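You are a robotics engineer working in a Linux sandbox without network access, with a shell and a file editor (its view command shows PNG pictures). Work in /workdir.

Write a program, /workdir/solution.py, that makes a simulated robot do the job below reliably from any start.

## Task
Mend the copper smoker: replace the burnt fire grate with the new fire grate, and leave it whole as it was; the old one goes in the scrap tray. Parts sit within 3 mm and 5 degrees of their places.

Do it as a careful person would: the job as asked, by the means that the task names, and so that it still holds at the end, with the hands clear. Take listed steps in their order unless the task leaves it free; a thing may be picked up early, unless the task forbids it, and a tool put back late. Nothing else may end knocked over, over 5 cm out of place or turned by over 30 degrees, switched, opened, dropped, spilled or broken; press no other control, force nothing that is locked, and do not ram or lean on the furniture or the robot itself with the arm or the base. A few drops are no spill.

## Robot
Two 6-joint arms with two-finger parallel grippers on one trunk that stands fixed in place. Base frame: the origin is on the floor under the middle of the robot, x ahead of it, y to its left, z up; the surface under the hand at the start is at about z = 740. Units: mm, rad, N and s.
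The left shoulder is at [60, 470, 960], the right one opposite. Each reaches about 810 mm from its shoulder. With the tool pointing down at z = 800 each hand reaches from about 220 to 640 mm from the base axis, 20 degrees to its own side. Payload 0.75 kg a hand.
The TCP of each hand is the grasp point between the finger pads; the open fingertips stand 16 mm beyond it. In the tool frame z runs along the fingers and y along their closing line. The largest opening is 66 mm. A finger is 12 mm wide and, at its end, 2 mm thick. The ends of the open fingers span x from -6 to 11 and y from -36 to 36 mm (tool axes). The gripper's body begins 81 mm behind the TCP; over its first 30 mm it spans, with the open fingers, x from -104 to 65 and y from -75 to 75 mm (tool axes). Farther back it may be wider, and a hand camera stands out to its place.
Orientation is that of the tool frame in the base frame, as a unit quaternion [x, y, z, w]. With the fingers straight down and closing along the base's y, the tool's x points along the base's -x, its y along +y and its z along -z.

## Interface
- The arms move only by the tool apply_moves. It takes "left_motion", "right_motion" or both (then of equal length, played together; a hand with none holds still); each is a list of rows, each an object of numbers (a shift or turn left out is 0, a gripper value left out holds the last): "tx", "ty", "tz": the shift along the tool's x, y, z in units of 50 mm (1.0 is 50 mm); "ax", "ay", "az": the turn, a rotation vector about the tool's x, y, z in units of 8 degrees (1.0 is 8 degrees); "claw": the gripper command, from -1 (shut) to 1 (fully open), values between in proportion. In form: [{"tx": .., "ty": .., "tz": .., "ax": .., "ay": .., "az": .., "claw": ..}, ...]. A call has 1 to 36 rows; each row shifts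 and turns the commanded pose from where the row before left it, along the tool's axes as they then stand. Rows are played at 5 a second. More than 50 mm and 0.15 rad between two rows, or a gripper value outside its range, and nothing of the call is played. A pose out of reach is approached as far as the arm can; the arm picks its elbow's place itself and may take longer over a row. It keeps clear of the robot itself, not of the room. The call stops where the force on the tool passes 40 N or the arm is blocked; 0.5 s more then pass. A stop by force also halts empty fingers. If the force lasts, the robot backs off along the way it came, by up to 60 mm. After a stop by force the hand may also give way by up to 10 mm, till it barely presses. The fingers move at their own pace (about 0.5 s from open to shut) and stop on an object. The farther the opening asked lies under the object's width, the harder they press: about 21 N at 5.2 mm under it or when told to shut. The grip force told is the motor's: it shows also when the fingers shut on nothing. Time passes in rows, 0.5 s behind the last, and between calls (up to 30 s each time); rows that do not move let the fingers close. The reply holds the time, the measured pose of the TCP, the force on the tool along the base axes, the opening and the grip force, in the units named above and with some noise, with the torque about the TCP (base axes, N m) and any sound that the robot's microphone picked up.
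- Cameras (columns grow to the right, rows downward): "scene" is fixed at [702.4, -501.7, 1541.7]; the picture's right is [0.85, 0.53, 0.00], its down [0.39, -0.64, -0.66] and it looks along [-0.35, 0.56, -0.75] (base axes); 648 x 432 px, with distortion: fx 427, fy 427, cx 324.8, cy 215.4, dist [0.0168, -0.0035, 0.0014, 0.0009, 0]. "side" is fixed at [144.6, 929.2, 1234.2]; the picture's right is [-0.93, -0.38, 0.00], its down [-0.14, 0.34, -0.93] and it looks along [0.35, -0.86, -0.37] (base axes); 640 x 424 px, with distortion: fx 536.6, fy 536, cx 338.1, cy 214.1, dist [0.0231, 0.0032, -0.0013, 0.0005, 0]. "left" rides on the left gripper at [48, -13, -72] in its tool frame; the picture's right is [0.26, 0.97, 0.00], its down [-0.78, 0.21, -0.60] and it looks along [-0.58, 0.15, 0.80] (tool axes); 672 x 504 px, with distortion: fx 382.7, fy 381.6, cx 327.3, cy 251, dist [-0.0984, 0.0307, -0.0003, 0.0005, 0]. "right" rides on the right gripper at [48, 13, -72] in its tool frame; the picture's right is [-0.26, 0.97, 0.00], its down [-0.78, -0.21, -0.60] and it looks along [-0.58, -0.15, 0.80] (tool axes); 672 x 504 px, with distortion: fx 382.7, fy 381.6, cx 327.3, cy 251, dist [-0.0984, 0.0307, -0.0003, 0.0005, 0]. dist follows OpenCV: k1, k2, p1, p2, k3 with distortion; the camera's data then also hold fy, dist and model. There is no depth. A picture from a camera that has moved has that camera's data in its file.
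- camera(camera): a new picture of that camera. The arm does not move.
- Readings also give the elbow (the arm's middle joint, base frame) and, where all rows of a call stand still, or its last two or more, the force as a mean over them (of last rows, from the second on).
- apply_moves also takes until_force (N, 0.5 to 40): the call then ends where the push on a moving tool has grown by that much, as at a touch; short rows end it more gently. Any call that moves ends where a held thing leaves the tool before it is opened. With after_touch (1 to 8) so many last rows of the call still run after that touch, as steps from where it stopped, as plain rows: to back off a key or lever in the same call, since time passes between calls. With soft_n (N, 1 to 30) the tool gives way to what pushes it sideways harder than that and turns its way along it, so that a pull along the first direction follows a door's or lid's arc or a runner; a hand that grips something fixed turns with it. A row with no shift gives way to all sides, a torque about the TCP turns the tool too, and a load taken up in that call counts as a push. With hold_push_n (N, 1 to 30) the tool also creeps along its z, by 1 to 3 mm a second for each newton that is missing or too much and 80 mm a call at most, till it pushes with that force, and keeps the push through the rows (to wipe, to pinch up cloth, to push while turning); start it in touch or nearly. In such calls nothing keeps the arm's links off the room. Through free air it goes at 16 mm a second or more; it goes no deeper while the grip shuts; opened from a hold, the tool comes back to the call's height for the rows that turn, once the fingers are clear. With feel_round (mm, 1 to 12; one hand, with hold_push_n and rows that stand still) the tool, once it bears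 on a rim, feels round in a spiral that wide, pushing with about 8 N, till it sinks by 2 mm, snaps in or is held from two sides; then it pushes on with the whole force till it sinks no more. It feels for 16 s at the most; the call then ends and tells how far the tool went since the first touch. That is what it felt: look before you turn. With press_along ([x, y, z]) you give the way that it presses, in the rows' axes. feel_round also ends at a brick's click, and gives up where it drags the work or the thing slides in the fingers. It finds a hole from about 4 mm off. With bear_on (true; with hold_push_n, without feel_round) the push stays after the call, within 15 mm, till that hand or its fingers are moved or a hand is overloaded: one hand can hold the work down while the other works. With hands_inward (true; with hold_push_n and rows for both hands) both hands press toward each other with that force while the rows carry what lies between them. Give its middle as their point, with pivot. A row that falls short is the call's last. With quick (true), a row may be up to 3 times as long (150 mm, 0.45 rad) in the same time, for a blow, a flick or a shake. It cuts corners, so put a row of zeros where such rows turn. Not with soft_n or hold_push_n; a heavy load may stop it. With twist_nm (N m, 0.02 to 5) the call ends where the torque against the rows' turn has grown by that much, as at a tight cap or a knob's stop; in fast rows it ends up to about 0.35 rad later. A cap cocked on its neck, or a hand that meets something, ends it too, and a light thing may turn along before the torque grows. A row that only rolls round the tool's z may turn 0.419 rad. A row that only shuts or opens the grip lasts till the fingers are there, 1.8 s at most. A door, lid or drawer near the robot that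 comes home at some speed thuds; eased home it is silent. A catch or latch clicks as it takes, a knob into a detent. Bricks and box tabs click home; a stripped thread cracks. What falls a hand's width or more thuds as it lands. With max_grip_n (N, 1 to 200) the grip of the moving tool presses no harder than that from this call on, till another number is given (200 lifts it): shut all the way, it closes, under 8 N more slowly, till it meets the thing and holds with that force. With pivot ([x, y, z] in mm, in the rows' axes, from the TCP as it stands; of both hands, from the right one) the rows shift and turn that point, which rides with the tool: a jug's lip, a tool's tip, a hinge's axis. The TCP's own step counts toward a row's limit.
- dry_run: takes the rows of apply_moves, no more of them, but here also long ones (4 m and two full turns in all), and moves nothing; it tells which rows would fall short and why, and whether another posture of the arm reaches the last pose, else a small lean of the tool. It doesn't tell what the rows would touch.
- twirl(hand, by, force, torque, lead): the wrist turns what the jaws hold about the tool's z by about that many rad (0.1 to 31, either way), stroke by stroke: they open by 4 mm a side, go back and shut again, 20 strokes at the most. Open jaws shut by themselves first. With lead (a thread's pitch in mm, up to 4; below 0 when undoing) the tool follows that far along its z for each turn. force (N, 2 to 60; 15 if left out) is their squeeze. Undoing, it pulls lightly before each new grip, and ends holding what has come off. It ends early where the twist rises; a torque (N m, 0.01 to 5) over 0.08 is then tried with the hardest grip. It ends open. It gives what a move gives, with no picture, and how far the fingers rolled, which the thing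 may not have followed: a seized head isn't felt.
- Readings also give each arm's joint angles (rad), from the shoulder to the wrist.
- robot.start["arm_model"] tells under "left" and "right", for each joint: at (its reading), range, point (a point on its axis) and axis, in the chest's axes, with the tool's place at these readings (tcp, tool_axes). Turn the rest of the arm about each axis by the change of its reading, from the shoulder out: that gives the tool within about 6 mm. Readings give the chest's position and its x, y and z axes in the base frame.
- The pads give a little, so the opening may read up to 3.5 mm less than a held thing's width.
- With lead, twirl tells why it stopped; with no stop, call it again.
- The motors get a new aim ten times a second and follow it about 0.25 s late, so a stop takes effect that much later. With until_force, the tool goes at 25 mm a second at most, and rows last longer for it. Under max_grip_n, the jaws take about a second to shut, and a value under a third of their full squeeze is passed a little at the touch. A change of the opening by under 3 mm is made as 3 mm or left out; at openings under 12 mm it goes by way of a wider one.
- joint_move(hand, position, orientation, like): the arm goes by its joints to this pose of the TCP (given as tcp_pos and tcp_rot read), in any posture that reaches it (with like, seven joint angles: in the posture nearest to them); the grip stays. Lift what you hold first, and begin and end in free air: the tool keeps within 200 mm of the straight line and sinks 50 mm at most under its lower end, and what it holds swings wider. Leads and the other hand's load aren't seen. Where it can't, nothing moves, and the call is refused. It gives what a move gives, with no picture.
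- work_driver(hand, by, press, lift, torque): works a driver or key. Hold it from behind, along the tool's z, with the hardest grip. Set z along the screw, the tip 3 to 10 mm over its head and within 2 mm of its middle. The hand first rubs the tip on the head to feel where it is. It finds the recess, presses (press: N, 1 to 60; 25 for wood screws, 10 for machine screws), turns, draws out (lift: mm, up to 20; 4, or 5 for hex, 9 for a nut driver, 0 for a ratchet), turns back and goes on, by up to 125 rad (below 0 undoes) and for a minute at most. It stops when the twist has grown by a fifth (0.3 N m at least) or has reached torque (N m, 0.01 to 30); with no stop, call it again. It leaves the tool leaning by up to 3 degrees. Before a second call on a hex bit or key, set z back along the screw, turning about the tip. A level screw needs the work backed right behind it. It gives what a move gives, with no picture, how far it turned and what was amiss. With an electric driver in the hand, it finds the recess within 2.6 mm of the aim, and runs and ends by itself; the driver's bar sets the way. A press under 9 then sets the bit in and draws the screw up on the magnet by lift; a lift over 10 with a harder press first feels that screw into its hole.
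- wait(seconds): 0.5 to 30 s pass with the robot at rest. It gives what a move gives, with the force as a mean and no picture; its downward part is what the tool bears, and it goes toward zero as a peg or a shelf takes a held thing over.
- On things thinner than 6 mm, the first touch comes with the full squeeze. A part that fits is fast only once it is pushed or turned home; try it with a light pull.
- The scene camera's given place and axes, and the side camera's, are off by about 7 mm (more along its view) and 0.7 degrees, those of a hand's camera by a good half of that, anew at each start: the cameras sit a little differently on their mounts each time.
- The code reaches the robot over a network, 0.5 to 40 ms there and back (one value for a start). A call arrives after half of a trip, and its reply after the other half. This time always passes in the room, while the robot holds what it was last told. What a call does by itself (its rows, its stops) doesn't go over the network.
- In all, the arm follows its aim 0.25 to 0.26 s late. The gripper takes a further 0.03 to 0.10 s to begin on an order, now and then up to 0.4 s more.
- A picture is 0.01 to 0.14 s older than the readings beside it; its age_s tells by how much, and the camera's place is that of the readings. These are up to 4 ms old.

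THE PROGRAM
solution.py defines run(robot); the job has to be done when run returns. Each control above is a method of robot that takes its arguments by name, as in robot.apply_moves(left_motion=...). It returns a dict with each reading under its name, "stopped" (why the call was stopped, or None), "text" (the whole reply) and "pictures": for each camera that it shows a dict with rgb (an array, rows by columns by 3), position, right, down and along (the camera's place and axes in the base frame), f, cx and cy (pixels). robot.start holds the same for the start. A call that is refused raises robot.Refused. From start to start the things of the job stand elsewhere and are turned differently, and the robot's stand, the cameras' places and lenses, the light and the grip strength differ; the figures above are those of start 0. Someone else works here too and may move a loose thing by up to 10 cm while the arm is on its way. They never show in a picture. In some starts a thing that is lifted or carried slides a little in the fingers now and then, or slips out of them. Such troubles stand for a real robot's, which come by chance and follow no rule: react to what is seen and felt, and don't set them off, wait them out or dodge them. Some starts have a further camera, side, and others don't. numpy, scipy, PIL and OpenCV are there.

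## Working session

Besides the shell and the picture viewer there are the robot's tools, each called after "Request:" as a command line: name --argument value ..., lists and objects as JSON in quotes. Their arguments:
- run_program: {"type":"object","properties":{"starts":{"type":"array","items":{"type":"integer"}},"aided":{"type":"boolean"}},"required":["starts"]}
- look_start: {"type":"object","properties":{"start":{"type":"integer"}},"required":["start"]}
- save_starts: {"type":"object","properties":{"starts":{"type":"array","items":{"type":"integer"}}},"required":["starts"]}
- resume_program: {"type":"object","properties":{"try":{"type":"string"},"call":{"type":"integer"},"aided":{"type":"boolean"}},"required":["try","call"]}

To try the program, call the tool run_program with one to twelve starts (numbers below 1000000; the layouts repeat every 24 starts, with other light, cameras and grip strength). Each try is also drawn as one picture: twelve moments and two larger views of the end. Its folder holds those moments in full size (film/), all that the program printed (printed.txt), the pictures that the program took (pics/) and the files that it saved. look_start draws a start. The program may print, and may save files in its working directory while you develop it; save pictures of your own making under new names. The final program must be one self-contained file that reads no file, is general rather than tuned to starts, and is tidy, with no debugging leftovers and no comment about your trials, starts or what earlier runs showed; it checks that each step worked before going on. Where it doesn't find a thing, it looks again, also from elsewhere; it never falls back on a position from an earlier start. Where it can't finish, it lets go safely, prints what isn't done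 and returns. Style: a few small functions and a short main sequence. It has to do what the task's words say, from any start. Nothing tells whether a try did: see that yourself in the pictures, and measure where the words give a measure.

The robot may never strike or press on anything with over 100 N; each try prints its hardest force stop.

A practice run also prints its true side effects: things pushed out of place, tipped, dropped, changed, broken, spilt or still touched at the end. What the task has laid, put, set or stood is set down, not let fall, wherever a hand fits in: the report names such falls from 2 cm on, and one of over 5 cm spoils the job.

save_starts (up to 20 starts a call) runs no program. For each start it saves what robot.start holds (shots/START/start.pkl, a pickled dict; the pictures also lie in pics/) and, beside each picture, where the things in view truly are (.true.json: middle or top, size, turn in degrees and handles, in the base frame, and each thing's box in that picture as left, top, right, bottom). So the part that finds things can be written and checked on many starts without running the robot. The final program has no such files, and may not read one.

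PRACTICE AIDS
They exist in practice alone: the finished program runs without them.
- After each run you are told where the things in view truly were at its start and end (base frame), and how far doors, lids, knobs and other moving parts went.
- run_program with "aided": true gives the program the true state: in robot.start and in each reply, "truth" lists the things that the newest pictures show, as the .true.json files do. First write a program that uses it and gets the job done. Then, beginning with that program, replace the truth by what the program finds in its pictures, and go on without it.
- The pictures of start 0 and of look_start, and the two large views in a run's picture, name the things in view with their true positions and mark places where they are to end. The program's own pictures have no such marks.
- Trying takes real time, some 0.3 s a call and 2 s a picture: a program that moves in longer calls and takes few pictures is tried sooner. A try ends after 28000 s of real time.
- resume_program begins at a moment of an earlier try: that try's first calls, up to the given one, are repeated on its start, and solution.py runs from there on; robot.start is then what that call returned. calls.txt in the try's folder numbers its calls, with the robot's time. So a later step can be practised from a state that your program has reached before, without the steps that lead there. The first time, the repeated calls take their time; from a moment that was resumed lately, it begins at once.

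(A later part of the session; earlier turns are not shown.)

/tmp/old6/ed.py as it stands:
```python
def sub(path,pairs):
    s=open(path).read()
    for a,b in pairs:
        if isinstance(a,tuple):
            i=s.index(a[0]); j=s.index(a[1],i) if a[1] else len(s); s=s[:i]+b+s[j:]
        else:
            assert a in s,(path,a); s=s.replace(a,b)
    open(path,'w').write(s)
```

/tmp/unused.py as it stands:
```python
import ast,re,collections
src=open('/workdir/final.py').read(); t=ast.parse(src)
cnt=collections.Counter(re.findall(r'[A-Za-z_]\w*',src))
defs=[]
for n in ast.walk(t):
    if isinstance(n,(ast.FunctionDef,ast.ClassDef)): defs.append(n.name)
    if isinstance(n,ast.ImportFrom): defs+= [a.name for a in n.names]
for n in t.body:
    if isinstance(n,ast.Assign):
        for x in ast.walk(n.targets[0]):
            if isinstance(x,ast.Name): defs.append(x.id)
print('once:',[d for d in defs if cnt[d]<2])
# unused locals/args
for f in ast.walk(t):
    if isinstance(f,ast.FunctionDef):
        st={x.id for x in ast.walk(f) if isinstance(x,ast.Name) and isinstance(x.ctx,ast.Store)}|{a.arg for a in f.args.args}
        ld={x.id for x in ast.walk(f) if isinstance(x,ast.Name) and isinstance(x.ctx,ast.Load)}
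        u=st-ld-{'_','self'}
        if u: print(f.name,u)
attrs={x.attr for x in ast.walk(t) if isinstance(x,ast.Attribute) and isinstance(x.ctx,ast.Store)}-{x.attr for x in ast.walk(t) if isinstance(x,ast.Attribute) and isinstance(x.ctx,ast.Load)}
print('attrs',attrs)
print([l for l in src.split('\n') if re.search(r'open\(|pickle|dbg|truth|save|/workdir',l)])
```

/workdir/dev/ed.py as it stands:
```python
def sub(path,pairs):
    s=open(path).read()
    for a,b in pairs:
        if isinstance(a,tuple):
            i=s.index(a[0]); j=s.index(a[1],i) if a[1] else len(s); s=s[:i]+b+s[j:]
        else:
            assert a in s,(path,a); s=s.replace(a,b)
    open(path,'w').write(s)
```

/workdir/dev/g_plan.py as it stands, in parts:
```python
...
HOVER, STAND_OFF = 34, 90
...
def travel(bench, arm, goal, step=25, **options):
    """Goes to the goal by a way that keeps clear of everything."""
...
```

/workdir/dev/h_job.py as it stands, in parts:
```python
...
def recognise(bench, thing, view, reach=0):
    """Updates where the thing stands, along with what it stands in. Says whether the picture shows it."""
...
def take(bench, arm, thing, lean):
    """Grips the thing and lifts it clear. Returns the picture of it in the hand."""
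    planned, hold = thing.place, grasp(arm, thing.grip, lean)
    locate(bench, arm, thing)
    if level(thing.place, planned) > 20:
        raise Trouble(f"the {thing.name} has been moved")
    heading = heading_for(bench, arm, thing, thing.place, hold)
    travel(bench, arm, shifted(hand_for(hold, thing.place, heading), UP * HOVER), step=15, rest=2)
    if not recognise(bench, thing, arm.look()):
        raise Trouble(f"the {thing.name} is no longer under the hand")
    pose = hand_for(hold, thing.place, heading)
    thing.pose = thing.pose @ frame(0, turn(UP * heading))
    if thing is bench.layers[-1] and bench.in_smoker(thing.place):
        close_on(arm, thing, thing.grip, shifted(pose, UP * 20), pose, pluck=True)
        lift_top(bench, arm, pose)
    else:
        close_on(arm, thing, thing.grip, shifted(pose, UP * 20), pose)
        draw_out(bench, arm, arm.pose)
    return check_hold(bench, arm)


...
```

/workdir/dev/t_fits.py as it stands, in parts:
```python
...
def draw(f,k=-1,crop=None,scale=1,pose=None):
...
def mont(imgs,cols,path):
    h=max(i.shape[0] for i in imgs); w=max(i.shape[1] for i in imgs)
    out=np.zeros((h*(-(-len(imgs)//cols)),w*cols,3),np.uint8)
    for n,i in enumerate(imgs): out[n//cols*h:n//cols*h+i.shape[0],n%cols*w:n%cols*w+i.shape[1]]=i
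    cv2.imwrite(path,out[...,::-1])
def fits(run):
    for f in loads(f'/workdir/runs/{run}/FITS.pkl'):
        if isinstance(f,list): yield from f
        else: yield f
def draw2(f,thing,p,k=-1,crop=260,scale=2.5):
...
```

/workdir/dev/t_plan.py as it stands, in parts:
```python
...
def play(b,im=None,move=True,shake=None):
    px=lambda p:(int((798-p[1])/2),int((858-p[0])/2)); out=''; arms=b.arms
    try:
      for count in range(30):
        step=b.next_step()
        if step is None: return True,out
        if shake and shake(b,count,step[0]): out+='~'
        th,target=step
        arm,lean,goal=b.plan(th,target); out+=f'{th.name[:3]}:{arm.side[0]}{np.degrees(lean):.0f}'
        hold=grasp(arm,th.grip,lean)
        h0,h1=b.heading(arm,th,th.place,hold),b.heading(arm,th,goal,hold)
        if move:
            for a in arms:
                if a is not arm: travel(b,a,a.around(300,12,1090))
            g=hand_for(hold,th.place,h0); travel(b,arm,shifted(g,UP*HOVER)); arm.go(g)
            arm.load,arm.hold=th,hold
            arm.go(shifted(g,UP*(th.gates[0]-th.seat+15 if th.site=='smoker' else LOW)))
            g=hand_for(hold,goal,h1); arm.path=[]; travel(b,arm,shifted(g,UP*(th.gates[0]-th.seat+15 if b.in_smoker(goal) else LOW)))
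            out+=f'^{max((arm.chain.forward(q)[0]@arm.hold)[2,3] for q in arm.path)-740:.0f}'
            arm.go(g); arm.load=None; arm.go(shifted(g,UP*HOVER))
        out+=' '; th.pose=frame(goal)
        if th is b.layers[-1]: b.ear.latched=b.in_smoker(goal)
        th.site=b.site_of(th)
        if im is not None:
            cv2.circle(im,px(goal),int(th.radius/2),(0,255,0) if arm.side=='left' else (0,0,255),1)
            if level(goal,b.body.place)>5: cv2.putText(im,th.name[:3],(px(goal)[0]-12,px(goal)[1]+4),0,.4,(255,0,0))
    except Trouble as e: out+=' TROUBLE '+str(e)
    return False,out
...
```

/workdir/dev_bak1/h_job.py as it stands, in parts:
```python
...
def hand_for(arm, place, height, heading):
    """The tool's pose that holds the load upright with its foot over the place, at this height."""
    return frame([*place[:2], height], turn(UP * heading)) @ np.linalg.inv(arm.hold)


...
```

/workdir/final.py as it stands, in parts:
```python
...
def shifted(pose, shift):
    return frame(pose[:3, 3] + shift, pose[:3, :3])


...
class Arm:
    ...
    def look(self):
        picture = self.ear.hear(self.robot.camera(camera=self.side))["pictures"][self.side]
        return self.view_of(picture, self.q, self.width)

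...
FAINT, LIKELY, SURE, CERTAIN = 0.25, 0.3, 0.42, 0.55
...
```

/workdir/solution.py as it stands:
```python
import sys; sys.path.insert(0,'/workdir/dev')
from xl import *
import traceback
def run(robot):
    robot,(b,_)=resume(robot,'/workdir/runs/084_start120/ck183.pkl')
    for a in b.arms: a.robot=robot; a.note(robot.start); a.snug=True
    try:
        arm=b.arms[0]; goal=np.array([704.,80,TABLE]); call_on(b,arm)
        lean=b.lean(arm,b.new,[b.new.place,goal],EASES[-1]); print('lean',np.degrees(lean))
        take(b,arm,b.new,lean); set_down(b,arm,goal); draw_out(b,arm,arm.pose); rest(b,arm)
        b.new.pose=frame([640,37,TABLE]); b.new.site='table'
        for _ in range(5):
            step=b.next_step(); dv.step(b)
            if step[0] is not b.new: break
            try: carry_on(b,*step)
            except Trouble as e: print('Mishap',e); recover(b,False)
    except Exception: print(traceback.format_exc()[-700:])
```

```bash
cd /workdir && cat runs/085_start120/log.txt | cut -c1-150; ls runs/085_start120/pics; cat dev/t_fits.py | head -45; sed -n '/^def recognise/,/^def rest(/p' dev/h_job.py
```

```text
rec new @636.4 41.2 742.2 d(-1.1 1.4 1.8) t(-0.0 0.1) 0.79
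rec new @637.7 41.4 740.6 d(1.3 0.1 -1.6) t(-0.0 0.0) 0.41
219_left.json
219_left.png
221_left.json
221_left.png
import sys; sys.path.insert(0,'/workdir/dev')
from h_job import *
from dv import *
def draw(f,k=-1,crop=None,scale=1,pose=None):
    tag,thing,p,share,views,others,line=f
    p=p if pose is None else pose
    v=views[k]; img=v.rgb.copy()
    pts,tan=thing.edges(p,v.eye,others,4)
    px=v.pixels(carry(p,pts)) if len(pts) else np.zeros((0,2))
    if crop:
        c=v.pixels(carry(p,[[0,0,thing.height*0.7]]))[0]; x0=int(np.clip(c[0]-crop/2,0,img.shape[1]-crop)); y0=int(np.clip(c[1]-crop/2,0,max(img.shape[0]-crop,0)))
        img=img[y0:y0+crop,x0:x0+crop]
    else: x0=y0=0
    img=cv2.resize(img,None,fx=scale,fy=scale,interpolation=cv2.INTER_CUBIC)
    fr=sample(v.free,px) if len(px) else []
    for (x,y),q in zip(px,fr):
        if abs(x)<5000 and abs(y)<5000: cv2.circle(img,(int(round((x-x0+.5)*scale-.5)),int(round((y-y0+.5)*scale-.5))),1,(0,255,0) if q>.9 else (255,0,0),-1)
    cv2.putText(img,f'{line} {tag} {thing.name[:5]} {share:.2f}',(4,16),0,0.55,(255,255,0),2)
    return img
def mont(imgs,cols,path):
    h=max(i.shape[0] for i in imgs); w=max(i.shape[1] for i in imgs)
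    out=np.zeros((h*(-(-len(imgs)//cols)),w*cols,3),np.uint8)
    for n,i in enumerate(imgs): out[n//cols*h:n//cols*h+i.shape[0],n%cols*w:n%cols*w+i.shape[1]]=i
    cv2.imwrite(path,out[...,::-1])
def fits(run):
    for f in loads(f'/workdir/runs/{run}/FITS.pkl'):
        if isinstance(f,list): yield from f
        else: yield f
def draw2(f,thing,p,k=-1,crop=260,scale=2.5):
    tag,th,_,share,views,others,line=f
    v=views[k]; img=v.rgb.copy()
    pts,tan=thing.edges(p,v.eye,others,3)
    found,ac,w=v.edges(carry(p,pts),tan@p[:3,:3].T,2,thing.copper); px=v.pixels(carry(p,pts)); m=((found-px)*ac).sum(1)
    c=px[sample(v.free,px)>.9].mean(0); x0=int(np.clip(c[0]-crop/2,0,img.shape[1]-crop)); y0=int(np.clip(c[1]-crop/2,0,max(img.shape[0]-crop,0)))
    img=np.uint8(255*(img[y0:y0+crop,x0:x0+crop]/255)**0.7)
    img=cv2.resize(img,None,fx=scale,fy=scale,interpolation=cv2.INTER_CUBIC)
    for (x,y),q,ww,mm in zip(px,sample(v.free,px),w,m):
        if q>.9: cv2.circle(img,(int(round((x-x0+.5)*scale-.5)),int(round((y-y0+.5)*scale-.5))),1,(0,255,0) if ww>.5 and abs(mm)<1 else (255,0,255) if ww>.5 else (255,255,0),-1)
    cv2.putText(img,f'{line} {tag} {thing.name[:5]}',(4,16),0,0.55,(255,255,0),2)
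    return img
def recognise(bench, thing, view, reach=0):
    """Updates where the thing stands, along with what it stands in. Says whether the picture shows it."""
    stack = bench.stack() if thing in bench.stack() else [thing]
    lead = thing if thing in bench.layers or thing.perch else stack[0]
    pose, share = lead.search_near([view], resting(bench, lead), 6, bench.near(lead))
    say('rec', lead, pose, share, views=[view], others=bench.near(lead))  #dbg
    if share < SURE + 0.1 and reach:
        far = lead.search([view], resting(bench, lead), (reach, reach), bench.near(lead))
        pose, share = far if far[1] > max(share + 0.05, CERTAIN) else (pose, share)
        say('WIDE', lead, *far, views=[view], others=bench.near(lead))  #dbg
    if share < SURE:
        return False
    shift = (pose[:3, 3] - lead.place) * [1, 1, 0]
    for part in stack:
        part.pose = pose if part is lead else shifted(part.pose, shift * (np.linalg.norm(shift) > 2.5))
    for part in [t for t in stack if t in (bench.body, thing) and t is not lead]:
        pose, share = part.search_near([view], resting(bench, part), 4, bench.near(part))
        say(' +', part, pose, share, views=[view], others=bench.near(part))  #dbg
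        if share > FAINT:
            part.pose = pose
        elif part is thing:
            return False
    return True


def rest(bench, arm):
```

```bash
cd /workdir && cat > /tmp/f1.py <<'E'
from t_fits import *
F=list(fits('085_start120')); f=F[-1]
mont([draw(f),draw2(f,f[1],f[2],crop=200,scale=2.5)],2,'/workdir/v/f1.png')
E
./py /tmp/f1.py; grep -h -A2 "PLAN .* \(3[06]\|4[28]\|54\|60\) " runs/07[56]*/log.txt runs/062*/log.txt runs/084*/log.txt | cut -c1-100 | head -60
```

```text
PLAN right 36 [260   4 740] new
rec new @611.6 -36.3 739.8 d(-0.3 0.0 1.9) t(-0.0 -0.0) 0.72
rec new @613.1 -35.2 738.5 d(1.5 1.1 -1.3) t(0.0 -0.0) 0.72
--
PLAN right 30 [244 -12 740] new
rec new @558.1 -8.3 740.4 d(0.3 -0.6 0.9) t(0.0 0.0) 0.71
rec new @556.2 -9.9 742.4 d(-1.9 -1.6 2.0) t(-0.0 0.0) 0.63
--
PLAN left 42 [340 516 740] new
rec new @637.7 41.5 743.4 d(-1.2 1.1 2.9) t(-0.1 0.0) 0.81
rec new @637.6 41.7 742.4 d(-0.1 0.3 -0.9) t(-0.0 -0.0) 0.65
--
PLAN right 36 [260   4 740] new
rec new @612.8 -36.4 739.1 d(1.1 0.7 -0.1) t(0.1 -0.1) 0.70
rec new @613.3 -36.4 738.7 d(0.4 -0.0 -0.4) t(-0.0 -0.0) 0.55
--
PLAN right 30 [244   4 740] new
rec new @556.0 -9.7 742.7 d(-1.1 -1.3 3.2) t(-0.1 -0.0) 0.72
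rec new @557.0 -9.1 741.2 d(1.0 0.6 -1.5) t(-0.1 -0.0) 0.69
--
PLAN left 42 [500 468 740] new
rec new @636.8 40.0 741.4 d(-1.3 1.1 1.4) t(-0.1 0.0) 0.78
rec new @636.0 40.9 742.2 d(-0.8 0.9 0.7) t(-0.0 -0.0) 0.62
--
PLAN left 42 [500 468 740] new
rec new @635.9 41.6 743.1 d(-1.6 1.7 2.7) t(-0.1 0.1) 0.79
rec new @637.9 40.8 740.9 d(2.0 -0.8 -2.2) t(0.0 -0.0) 0.61
```

View /workdir/v/f1.png

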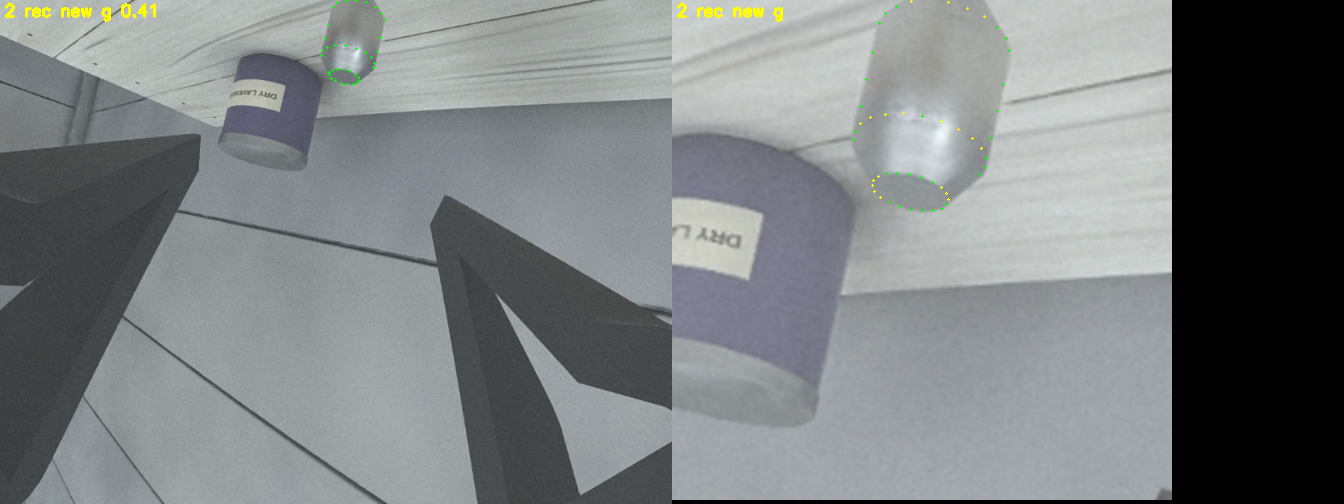

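```bash
cd /workdir/dev && python3 - <<'E'
from ed import sub
sub('h_job.py',[("shifted(hand_for(hold, thing.place, heading), UP * HOVER), step=15, rest=2)","shifted(hand_for(hold, thing.place, heading), UP * HOVER * np.cos(lean)), step=15, rest=2)")])
sub('t_plan.py',[("travel(b,arm,shifted(g,UP*HOVER)); arm.go(g)","travel(b,arm,shifted(g,UP*HOVER*np.cos(lean))); arm.go(g)")])
E
```

```text
(no output)
```

Request:
resume_program --try "084_start120" --call 182

```text
start 120: the program ran to its end; ended at 577 s after 106 calls; force stops 0; side effects: none; picture: runs/086_start120/film.png
truly, at the start (base frame, mm): copper smoker middle [449.0, 131.0, 807.0], turned -14.0 degrees; new fire grate middle [640.0, 37.0, 810.0], turned -177.0 degrees; smoker funnel top middle [417.0, 139.0, 905.0], turned -14.0 degrees; scrap tray top [436.0, -190.0, 744.0], turned -81.0 degrees; scrap tray middle [436.0, -190.0, 757.0], turned -81.0 degrees
truly, at the end (base frame, mm): copper smoker middle [448.0, 131.0, 808.0], turned -14.0 degrees; new fire grate middle [415.0, 140.0, 814.0], turned -160.0 degrees; steel fire liner middle [474.0, 305.0, 796.0], turned 9.0 degrees; fuel cartridge middle [345.0, 305.0, 805.0], turned -2.0 degrees; spark screen middle [428.0, 562.0, 754.0], turned 44.0 degrees; smoker funnel top middle [411.0, 401.0, 797.0], turned 79.0 degrees; burnt fire grate middle [437.0, -189.0, 814.0], turned -55.0 degrees; scrap tray top [436.0, -190.0, 744.0], turned -81.0 degrees; smoker leaflet middle [677.0, 361.0, 873.0], turned -87.0 degrees; scrap tray middle [436.0, -190.0, 757.0], turned -81.0 degrees
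lean 54.0
Mishap the new grate has been moved
```

```bash
cd /workdir; cut -c1-130 runs/086_start120/log.txt | head -44
```

```text
rec new @637.2 40.4 741.3 d(-0.3 0.5 0.8) t(-0.1 0.0) 0.81
rec new @636.4 42.7 741.0 d(-0.8 2.3 -0.3) t(-0.0 -0.0) 0.48
grip new @636.6 41.5 742.4 d(0.2 -1.2 1.5) t(-0.1 0.2) 12.90 F(8.2 -4.9 -0.8) n194 
hold new @635.6 43.7 776.0 d(-0.7 -0.3 -0.3) t(0.9 -0.2) 0.27 F(-0.1 0.0 -7.1) n197 
hold new @703.7 80.8 782.8 d(-0.6 -0.6 -0.2) t(0.8 0.2) 0.31 F(-20.9 12.4 -1.2) n199 
low new @702.3 79.2 773.2 d(-1.7 -0.8 -0.0) t(0.5 -0.1) 12.90 F(3.0 -0.8 3.4) n200 
low new @703.1 81.7 747.9 d(-0.9 1.7 -0.1) t(-0.0 -0.7) 12.90 F(2.2 -3.1 5.3) n201 
low new @702.8 77.6 742.5 d(-1.2 -2.4 2.5) t(0.1 0.4) 12.90 F(2.9 -3.6 4.3) n202 
CK 208 smo
PLAN left 42 [500 468 740] new
rec new @633.9 43.5 738.8 d(-6.1 6.5 -1.2) t(-0.0 0.0) 0.07
WIDE new @703.4 76.1 742.5 d(63.4 39.1 2.5) t(-0.0 0.0) 0.80
rec new @704.1 76.2 742.4 d(0.7 0.1 -0.0) t(-0.0 0.0) 0.78
CK 214 smo
PLAN left 54 [500 468 740] new
rec new @702.3 77.1 742.4 d(-1.8 0.9 -0.0) t(-0.0 0.0) 0.76
rec new @703.0 77.4 740.6 d(0.7 0.3 -1.8) t(0.0 0.0) 0.46
grip new @702.9 77.2 740.4 d(-0.1 -0.1 -0.2) t(-0.0 -0.0) 12.50 F(0.2 -0.8 4.8) n224 
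hold new @699.4 80.1 771.6 d(0.3 0.8 -0.6) t(1.0 -0.9) 0.24 F(1.5 -0.5 -5.9) n227 
hold new @501.2 464.7 787.0 d(-0.5 0.8 -0.5) t(-0.3 0.3) 0.29 F(0.8 0.1 3.2) n230 
low new @497.1 465.5 777.6 d(-2.9 -2.5 -0.0) t(0.4 0.2) 12.50 F(1.5 0.7 3.9) n231 
low new @497.3 465.6 746.6 d(-2.7 -2.4 -1.4) t(0.5 0.2) 12.50 F(1.2 -0.1 4.9) n232 
low new @498.0 466.6 739.6 d(-2.0 -1.4 -0.4) t(0.3 0.1) 12.50 F(-0.9 1.1 4.4) n233 
rec new @501.0 467.6 740.6 d(2.9 1.0 1.1) t(0.0 -0.0) 0.61
TRUTH table new F(-11.0 -0.7 -2.6) n238  true 640.0 37.0 740.0 t0 body 415.5 139.1 740.0 t0 me 501.0 467.6 740.6
CK 238 smo
PLAN left 0 [413. 141. 744.] new
rec smo @412.3 141.1 740.0 d(-0.3 -0.3 -0.1) t(-0.0 -0.0) 1.00
rec new @500.9 467.7 740.1 d(-0.1 0.1 -0.5) t(-0.1 -0.0) 0.76
rec new @500.7 467.6 741.7 d(-0.2 -0.1 1.6) t(-0.1 -0.1) 0.74
grip new @500.7 467.7 742.1 d(0.0 0.1 0.4) t(-0.2 -0.1) 12.90 F(7.7 -0.2 -0.7) n251 
hold new @499.3 467.8 783.6 d(0.1 0.5 -0.3) t(0.1 -0.1) 0.73 F(-0.7 0.5 -6.7) n254 
hold new @317.9 68.2 880.1 d(-0.0 0.0 0.1) t(0.1 0.2) 0.86 F(8.3 -13.3 3.5) n257 
rec smo @411.9 140.5 740.0 d(-0.4 -0.6 -0.1) t(0.0 0.0) 0.84
hold new @411.6 142.8 871.1 d(0.1 0.0 -0.1) t(0.4 -0.5) 0.87 F(-10.9 9.9 -6.0) n259 
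low new @412.3 140.9 868.4 d(0.0 -0.2 1.4) t(0.2 -0.0) 12.90 F(12.7 -12.2 2.9) n260 
hold new @412.6 140.9 868.5 d(0.0 0.0 0.0) t(0.2 -0.1) 0.83 F(12.7 -12.2 2.9) n261 
rec smo @412.4 140.5 740.0 d(0.1 -0.6 -0.0) t(0.0 -0.0) 0.77
low new @413.6 138.6 858.2 d(1.2 -2.0 3.2) t(-0.2 0.4) 12.90 F(10.1 -9.9 2.3) n264 
hold new @414.3 138.2 869.0 d(-0.0 0.1 0.1) t(-0.4 0.5) 0.83 F(-1.1 0.5 -6.9) n266 
rec smo @412.3 141.1 740.0 d(-0.1 0.6 0.0) t(-0.0 0.0) 0.77
low new @412.7 140.3 855.7 d(0.4 -0.8 0.7) t(-0.0 0.1) 12.90 F(1.4 -1.3 4.6) n272 
low new @413.6 140.3 851.6 d(1.3 -0.8 2.1) t(-0.1 0.1) 12.90 F(1.3 -0.7 3.8) n273 
hold new @413.8 140.5 851.8 d(0.0 -0.0 0.0) t(-0.1 0.0) 0.85 F(1.3 -0.7 3.8) n274 
```

View /workdir/runs/086_start120/film.png

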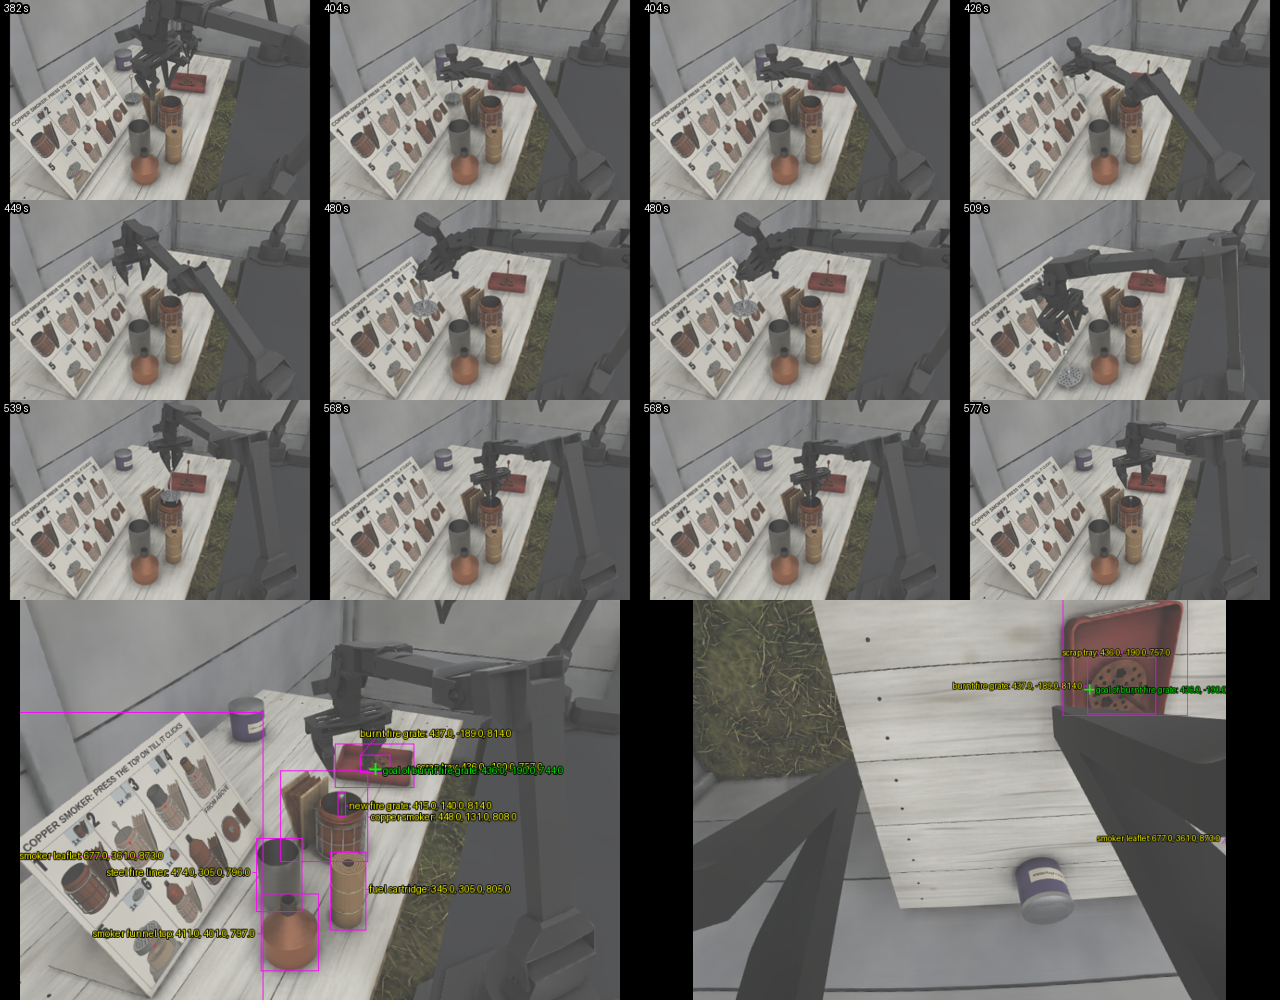

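```bash
cd /workdir && grep -h -B1 "no longer under the hand" runs/*/log.txt | grep "^rec\|^ +" | awk '{print $2,$NF}' | tr '\n' ';'; echo; cd dev && python3 - <<'E'
from ed import sub
sub('h_job.py',[("def recognise(bench, thing, view, reach=0):","def recognise(bench, thing, view, reach=0, enough=SURE):"),
("    if share < SURE:\n        return False\n    shift","    if share < enough:\n        return False\n    shift"),
("    if not recognise(bench, thing, arm.look()):","    if not recognise(bench, thing, arm.look(), enough=SURE if lean < 0.6 else LIKELY):")])
E
cd ..; (./py dev/t_plan.py m1 0 1 2 3 4 5 6 7 8 9 10 11 > /tmp/p1b.txt 2>&1 &) ; ./py dev/t_plan.py m2 12 13 14 15 16 17 18 19 20 21 22 23 > /tmp/p2b.txt 2>&1; sleep 10; diff <(cat /tmp/p1.txt /tmp/p2.txt | sed 's/ *[0-9.]*$//') <(cat /tmp/p1b.txt /tmp/p2b.txt| sed 's/ *[0-9.]*$//'); cat /tmp/p1b.txt /tmp/p2b.txt | grep -c True; python3 dev/build.py; python3 /tmp/unused.py; diff final_080.py final.py | grep '^>' 
```

```text
fue 0.34;fue 0.38;spa 0.15;spa 0.16;fun 0.06;new 0.42;spa 0.05;new 0.07;new 0.06;new 0.07;fue 0.42;fue 0.41;bur 0.08;lin 0.05;spa 0.06;fun 0.18;fun 0.19;fun 0.19;fun 0.19;fun 0.20;fun 0.21;fun 0.20;fun 0.22;fun 0.22;fun 0.21;fun 0.21;fun 0.20;fun 0.21;fun 0.22;fun 0.20;fun 0.20;fun 0.22;fun 0.20;fun 0.20;fun 0.21;fun 0.21;fun 0.22;fun 0.19;fun 0.23;fun 0.20;fun 0.18;fun 0.24;fun 0.22;fun 0.22;fun 0.21;fun 0.17;fun 0.15;fun 0.14;fun 0.16;new 0.06;new 0.09;
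24
1781 lines 90984 bytes; longest 150
once: []
attrs set()
[]
>     load, pinch, hold, snug = None, None, None, False
> def lookouts(arm, places, rise):
>     """The poses at these places of a survey, as far as they are in reach."""
>     return filter(arm.reaches, [shifted(arm.around(*place), UP * rise) for place in places])
> 
> 
>         for pose in lookouts(arm, SURVEY, rise):
>             arm.go(pose, step=30, rest=2)
> LEANS = np.radians([0, 6, 12, 18, 24, 30, 36, -12, 42, 48, -24, 54, 60, -36, 66, 72])
> # Ways to carry a thing, the easiest first: how high the arm must be able to lift it where it takes it and where it puts it,
> # how many of the leans it may use at the smoker and elsewhere, in how many moves, and whether the hand may come very close to things.
> Ease = namedtuple("Ease", "lifts smoker_leans leans moves snug", defaults=[False])
> EASES = [Ease((HIGH, HIGH), 4, 4, 2), Ease((LOW, HIGH), 4, 14, 2), Ease((LOW, LOW), 4, 14, 3), Ease((LOW, LOW), 8, 14, 3),
>          Ease((LOW, LOW), 8, 16, 3, snug=True)]
>     """Points on the wrist, the gripper's body, its camera and the roots of its fingers, in the tool's axes.
> 
>     The gripper's body is cross-shaped. Unless the arm is to work snugly, the whole box round it is kept free."""
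>     housing = HOUSING[np.abs(HOUSING[:, :2]).min(1) <= 40] if arm.snug else HOUSING
>     return np.vstack([housing, camera, fingers, fingers * [1, -1, 1]])
>             if min(clearance(arm, hull, posts), hull[:, 2].min() - TABLE) > (4 if arm.snug else 10) and all(
>             for arm in self.arms:
>                 arm.snug = ease.snug
> def recognise(bench, thing, view, reach=0, enough=SURE):
>     if share < enough:
>         for pose in lookouts(arm, SURVEY + CLOSE_BY, rise):
>             arm.go(pose, step=30, claw=1, rest=2)
> PLUCKS = (9, 10, 12, 12, 15, 20, 30, 30, 45, 50, 60, 60, 75, 75)
>     The catch takes again if the top lingers on its seat, so every try ends pulling.
>     The last tries dip and rise without a pause, which tugs hardest when the smoker is just over the table."""
>             down = np.append(np.arange(arm.pose[2, 3] - start[2, 3], 3, -4)[1:], [3, 3]) if up < 50 else [0]
>     travel(bench, arm, shifted(hand_for(hold, thing.place, heading), UP * HOVER * np.cos(lean)), step=15, rest=2)
>     if not recognise(bench, thing, arm.look(), enough=SURE if lean < 0.6 else LIKELY):
```

```bash
cd /workdir && cp final.py solution.py && cp final.py final_087.py && python3 -c "import ast;ast.parse(open('solution.py').read())" && wc -l solution.py && grep -n "open(\|import " solution.py | head -30
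```

```text
1780 solution.py
7:import re
8:from collections import Counter, namedtuple
9:from copy import copy
10:from functools import lru_cache, partial
11:from itertools import combinations, compress, islice, product, takewhile
13:import cv2
14:import numpy as np
15:from scipy.sparse import coo_matrix
16:from scipy.sparse.csgraph import connected_components
17:from scipy.spatial.transform import Rotation
```

Request:
run_program --starts '[123,124,125,126,127,128,129,130]'

```text
start 123: the program ran to its end; ended at 780 s after 406 calls; force stops 0; side effects: none; picture: runs/087_start123/film.png
truly, at the start (base frame, mm): copper smoker middle [405.0, 123.0, 807.0], turned -14.0 degrees; new fire grate middle [388.0, -60.0, 810.0], turned -149.0 degrees; spark screen middle [372.0, 131.0, 898.0], turned -14.0 degrees; smoker funnel top middle [372.0, 131.0, 905.0], turned -14.0 degrees; scrap tray top [540.0, -308.0, 744.0], turned -73.0 degrees; smoker leaflet middle [693.0, 230.0, 873.0], turned -98.0 degrees
truly, at the end (base frame, mm): copper smoker middle [403.0, 123.0, 807.0], turned -13.0 degrees; new fire grate middle [370.0, 132.0, 814.0], turned -118.0 degrees; fuel cartridge middle [370.0, 132.0, 829.0], turned -4.0 degrees; spark screen middle [370.0, 131.0, 898.0], turned -13.0 degrees; smoker funnel top middle [370.0, 131.0, 905.0], turned -14.0 degrees; burnt fire grate middle [545.0, -306.0, 814.0], turned -82.0 degrees; scrap tray top [540.0, -308.0, 744.0], turned -73.0 degrees; scrap tray middle [540.0, -308.0, 757.0], turned -73.0 degrees
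Mishap: the liner slipped out of the fingers
Done: the smoker is whole, with its new grate, and the burnt one is in the tray.

start 124: the program ran to its end; ended at 728 s after 393 calls; force stops 0; side effects: none; picture: runs/087_start124/film.png
truly, at the start (base frame, mm): copper smoker middle [406.0, 158.0, 807.0], turned 0.0 degrees; new fire grate middle [424.0, -2.0, 810.0], turned 3.0 degrees; spark screen middle [373.0, 158.0, 898.0], turned 0.0 degrees; smoker funnel top middle [373.0, 158.0, 905.0], turned 0.0 degrees; scrap tray top [433.0, -273.0, 744.0], turned -98.0 degrees; scrap tray middle [433.0, -273.0, 757.0], turned -98.0 degrees
truly, at the end (base frame, mm): copper smoker middle [402.0, 164.0, 807.0], turned 1.0 degrees; new fire grate middle [369.0, 165.0, 814.0], turned 9.0 degrees; fuel cartridge middle [371.0, 163.0, 829.0], turned 1.0 degrees; spark screen middle [369.0, 163.0, 898.0], turned 2.0 degrees; smoker funnel top middle [368.0, 163.0, 905.0], turned 1.0 degrees; burnt fire grate middle [439.0, -272.0, 814.0], turned -53.0 degrees; scrap tray top [433.0, -273.0, 744.0], turned -98.0 degrees; scrap tray middle [433.0, -273.0, 757.0], turned -98.0 degrees; smoker leaflet middle [676.0, 449.0, 873.0], turned -86.0 degrees
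Done: the smoker is whole, with its new grate, and the burnt one is in the tray.

start 125: the program ran to its end; ended at 828 s after 447 calls; force stops 0; side effects: none; picture: runs/087_start125/film.png
truly, at the start (base frame, mm): copper smoker middle [342.0, 122.0, 807.0], turned -51.0 degrees; new fire grate middle [501.0, 194.0, 810.0], turned -69.0 degrees; fuel cartridge middle [321.0, 148.0, 829.0], turned -51.0 degrees; spark screen middle [321.0, 148.0, 898.0], turned -51.0 degrees; smoker funnel top middle [321.0, 148.0, 905.0], turned -51.0 degrees; scrap tray top [538.0, -242.0, 744.0], turned -118.0 degrees; scrap tray middle [538.0, -242.0, 757.0], turned -118.0 degrees
truly, at the end (base frame, mm): copper smoker middle [340.0, 124.0, 807.0], turned -51.0 degrees; new fire grate middle [320.0, 150.0, 814.0], turned -95.0 degrees; fuel cartridge middle [320.0, 147.0, 829.0], turned -51.0 degrees; spark screen middle [319.0, 149.0, 898.0], turned -51.0 degrees; smoker funnel top middle [319.0, 150.0, 905.0], turned -54.0 degrees; burnt fire grate middle [542.0, -245.0, 814.0], turned -109.0 degrees; scrap tray top [538.0, -242.0, 744.0], turned -118.0 degrees; smoker leaflet middle [602.0, 491.0, 873.0], turned -87.0 degrees; scrap tray middle [538.0, -242.0, 757.0], turned -118.0 degrees
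Mishap: the new grate is no longer under the hand
Mishap: the new grate has been moved
Mishap: the liner slipped out of the fingers
Done: the smoker is whole, with its new grate, and the burnt one is in the tray.

start 126: the program ran to its end; ended at 768 s after 401 calls; force stops 0; side effects: none; picture: runs/087_start126/film.png
truly, at the start (base frame, mm): copper smoker middle [399.0, 133.0, 807.0], turned -38.0 degrees; new fire grate middle [490.0, -107.0, 810.0], turned 9.0 degrees; fuel cartridge middle [373.0, 153.0, 829.0], turned -38.0 degrees; spark screen middle [373.0, 153.0, 898.0], turned -38.0 degrees; smoker funnel top middle [373.0, 153.0, 905.0], turned -38.0 degrees; scrap tray top [489.0, -317.0, 744.0], turned -63.0 degrees; scrap tray middle [489.0, -317.0, 757.0], turned -63.0 degrees; smoker leaflet middle [710.0, 322.0, 873.0], turned -94.0 degrees
truly, at the end (base frame, mm): copper smoker middle [394.0, 137.0, 807.0], turned -39.0 degrees; new fire grate middle [369.0, 158.0, 814.0], turned 55.0 degrees; fuel cartridge middle [367.0, 158.0, 829.0], turned -38.0 degrees; spark screen middle [367.0, 158.0, 898.0], turned -38.0 degrees; smoker funnel top middle [368.0, 158.0, 905.0], turned -38.0 degrees; burnt fire grate middle [492.0, -317.0, 814.0], turned -104.0 degrees; scrap tray top [489.0, -317.0, 744.0], turned -63.0 degrees; scrap tray middle [489.0, -317.0, 757.0], turned -63.0 degrees
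Done: the smoker is whole, with its new grate, and the burnt one is in the tray.

start 127: the program ran to its end; ended at 824 s after 457 calls; force stops 0; side effects: none; picture: runs/087_start127/film.png
truly, at the start (base frame, mm): copper smoker middle [476.0, 207.0, 807.0], turned -8.0 degrees; new fire grate middle [585.0, -100.0, 810.0], turned 134.0 degrees; smoker funnel top middle [443.0, 211.0, 905.0], turned -8.0 degrees; scrap tray top [391.0, -290.0, 744.0], turned -76.0 degrees; scrap tray middle [391.0, -290.0, 757.0], turned -76.0 degrees
truly, at the end (base frame, mm): copper smoker middle [474.0, 208.0, 807.0], turned -9.0 degrees; new fire grate middle [441.0, 213.0, 814.0], turned -174.0 degrees; fuel cartridge middle [441.0, 213.0, 829.0], turned -8.0 degrees; spark screen middle [440.0, 212.0, 898.0], turned -10.0 degrees; smoker funnel top middle [441.0, 213.0, 905.0], turned -2.0 degrees; burnt fire grate middle [392.0, -287.0, 814.0], turned -73.0 degrees; scrap tray top [391.0, -290.0, 744.0], turned -76.0 degrees; scrap tray middle [391.0, -290.0, 757.0], turned -76.0 degrees
Mishap: the new grate is no longer under the hand
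Mishap: the new grate has been moved
Done: the smoker is whole, with its new grate, and the burnt one is in the tray.

start 128: the program ran to its end; ended at 805 s after 428 calls; force stops 0; side effects: none; picture: runs/087_start128/film.png
truly, at the start (base frame, mm): copper smoker middle [393.0, 102.0, 807.0], turned 1.0 degrees; new fire grate middle [389.0, -123.0, 810.0], turned -93.0 degrees; smoker funnel top middle [359.0, 101.0, 905.0], turned 1.0 degrees; scrap tray top [530.0, -275.0, 744.0], turned -92.0 degrees
truly, at the end (base frame, mm): copper smoker middle [370.0, 108.0, 807.0], turned -3.0 degrees; new fire grate middle [337.0, 108.0, 814.0], turned -71.0 degrees; fuel cartridge middle [336.0, 109.0, 829.0], turned -3.0 degrees; spark screen middle [336.0, 109.0, 898.0], turned -4.0 degrees; smoker funnel top middle [337.0, 109.0, 905.0], turned 0.0 degrees; burnt fire grate middle [535.0, -277.0, 814.0], turned -63.0 degrees; scrap tray top [530.0, -275.0, 744.0], turned -92.0 degrees; smoker leaflet middle [629.0, 422.0, 873.0], turned -109.0 degrees; scrap tray middle [530.0, -275.0, 757.0], turned -92.0 degrees
Mishap: the new grate is no longer under the hand
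Mishap: the new grate has been moved
Done: the smoker is whole, with its new grate, and the burnt one is in the tray.

start 129: the program ran to its end; ended at 764 s after 409 calls; force stops 0; side effects: none; picture: runs/087_start129/film.png
truly, at the start (base frame, mm): copper smoker middle [477.0, 92.0, 807.0], turned -28.0 degrees; new fire grate middle [420.0, -101.0, 810.0], turned 51.0 degrees; smoker funnel top middle [447.0, 108.0, 905.0], turned -28.0 degrees; scrap tray top [459.0, -267.0, 744.0], turned -100.0 degrees; scrap tray middle [459.0, -267.0, 757.0], turned -100.0 degrees
truly, at the end (base frame, mm): copper smoker middle [476.0, 93.0, 807.0], turned -27.0 degrees; new fire grate middle [446.0, 107.0, 814.0], turned 93.0 degrees; fuel cartridge middle [446.0, 107.0, 829.0], turned -27.0 degrees; spark screen middle [447.0, 107.0, 898.0], turned -28.0 degrees; smoker funnel top middle [447.0, 108.0, 905.0], turned 54.0 degrees; burnt fire grate middle [463.0, -268.0, 814.0], turned -90.0 degrees; scrap tray top [459.0, -267.0, 744.0], turned -100.0 degrees; scrap tray middle [459.0, -267.0, 757.0], turned -100.0 degrees
Done: the smoker is whole, with its new grate, and the burnt one is in the tray.

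start 130: the program ran to its end; ended at 747 s after 397 calls; force stops 0; side effects: none; picture: runs/087_start130/film.png
truly, at the start (base frame, mm): copper smoker middle [526.0, 95.0, 807.0], turned -11.0 degrees; new fire grate middle [310.0, -28.0, 810.0], turned -52.0 degrees; smoker funnel top middle [493.0, 102.0, 905.0], turned -11.0 degrees; scrap tray top [447.0, -269.0, 744.0], turned -95.0 degrees; scrap tray middle [447.0, -269.0, 757.0], turned -95.0 degrees; label feeder middle [481.0, 1030.0, 777.0], turned -90.0 degrees
truly, at the end (base frame, mm): copper smoker middle [525.0, 96.0, 807.0], turned -12.0 degrees; new fire grate middle [493.0, 102.0, 814.0], turned -29.0 degrees; spark screen middle [493.0, 103.0, 898.0], turned -11.0 degrees; smoker funnel top middle [492.0, 103.0, 905.0], turned -12.0 degrees; burnt fire grate middle [449.0, -268.0, 814.0], turned -72.0 degrees; scrap tray top [447.0, -269.0, 744.0], turned -95.0 degrees; scrap tray middle [447.0, -269.0, 757.0], turned -95.0 degrees; smoker leaflet middle [697.0, 406.0, 873.0], turned -96.0 degrees
Done: the smoker is whole, with its new grate, and the burnt one is in the tray.
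```

```bash
cd /workdir
cat > /tmp/chk.py <<'EOF'
import re,sys,math
txt=sys.stdin.read()
EOF
cat runs/087_start129/printed.txt; ls runs/087_start129; cat runs/087_start128/printed.txt
```

```text
Done: the smoker is whole, with its new grate, and the burnt one is in the tray.
calls.txt
film
film.png
pics
printed.txt
solution.py
Mishap: the new grate is no longer under the hand
Mishap: the new grate has been moved
Done: the smoker is whole, with its new grate, and the burnt one is in the tray.
```

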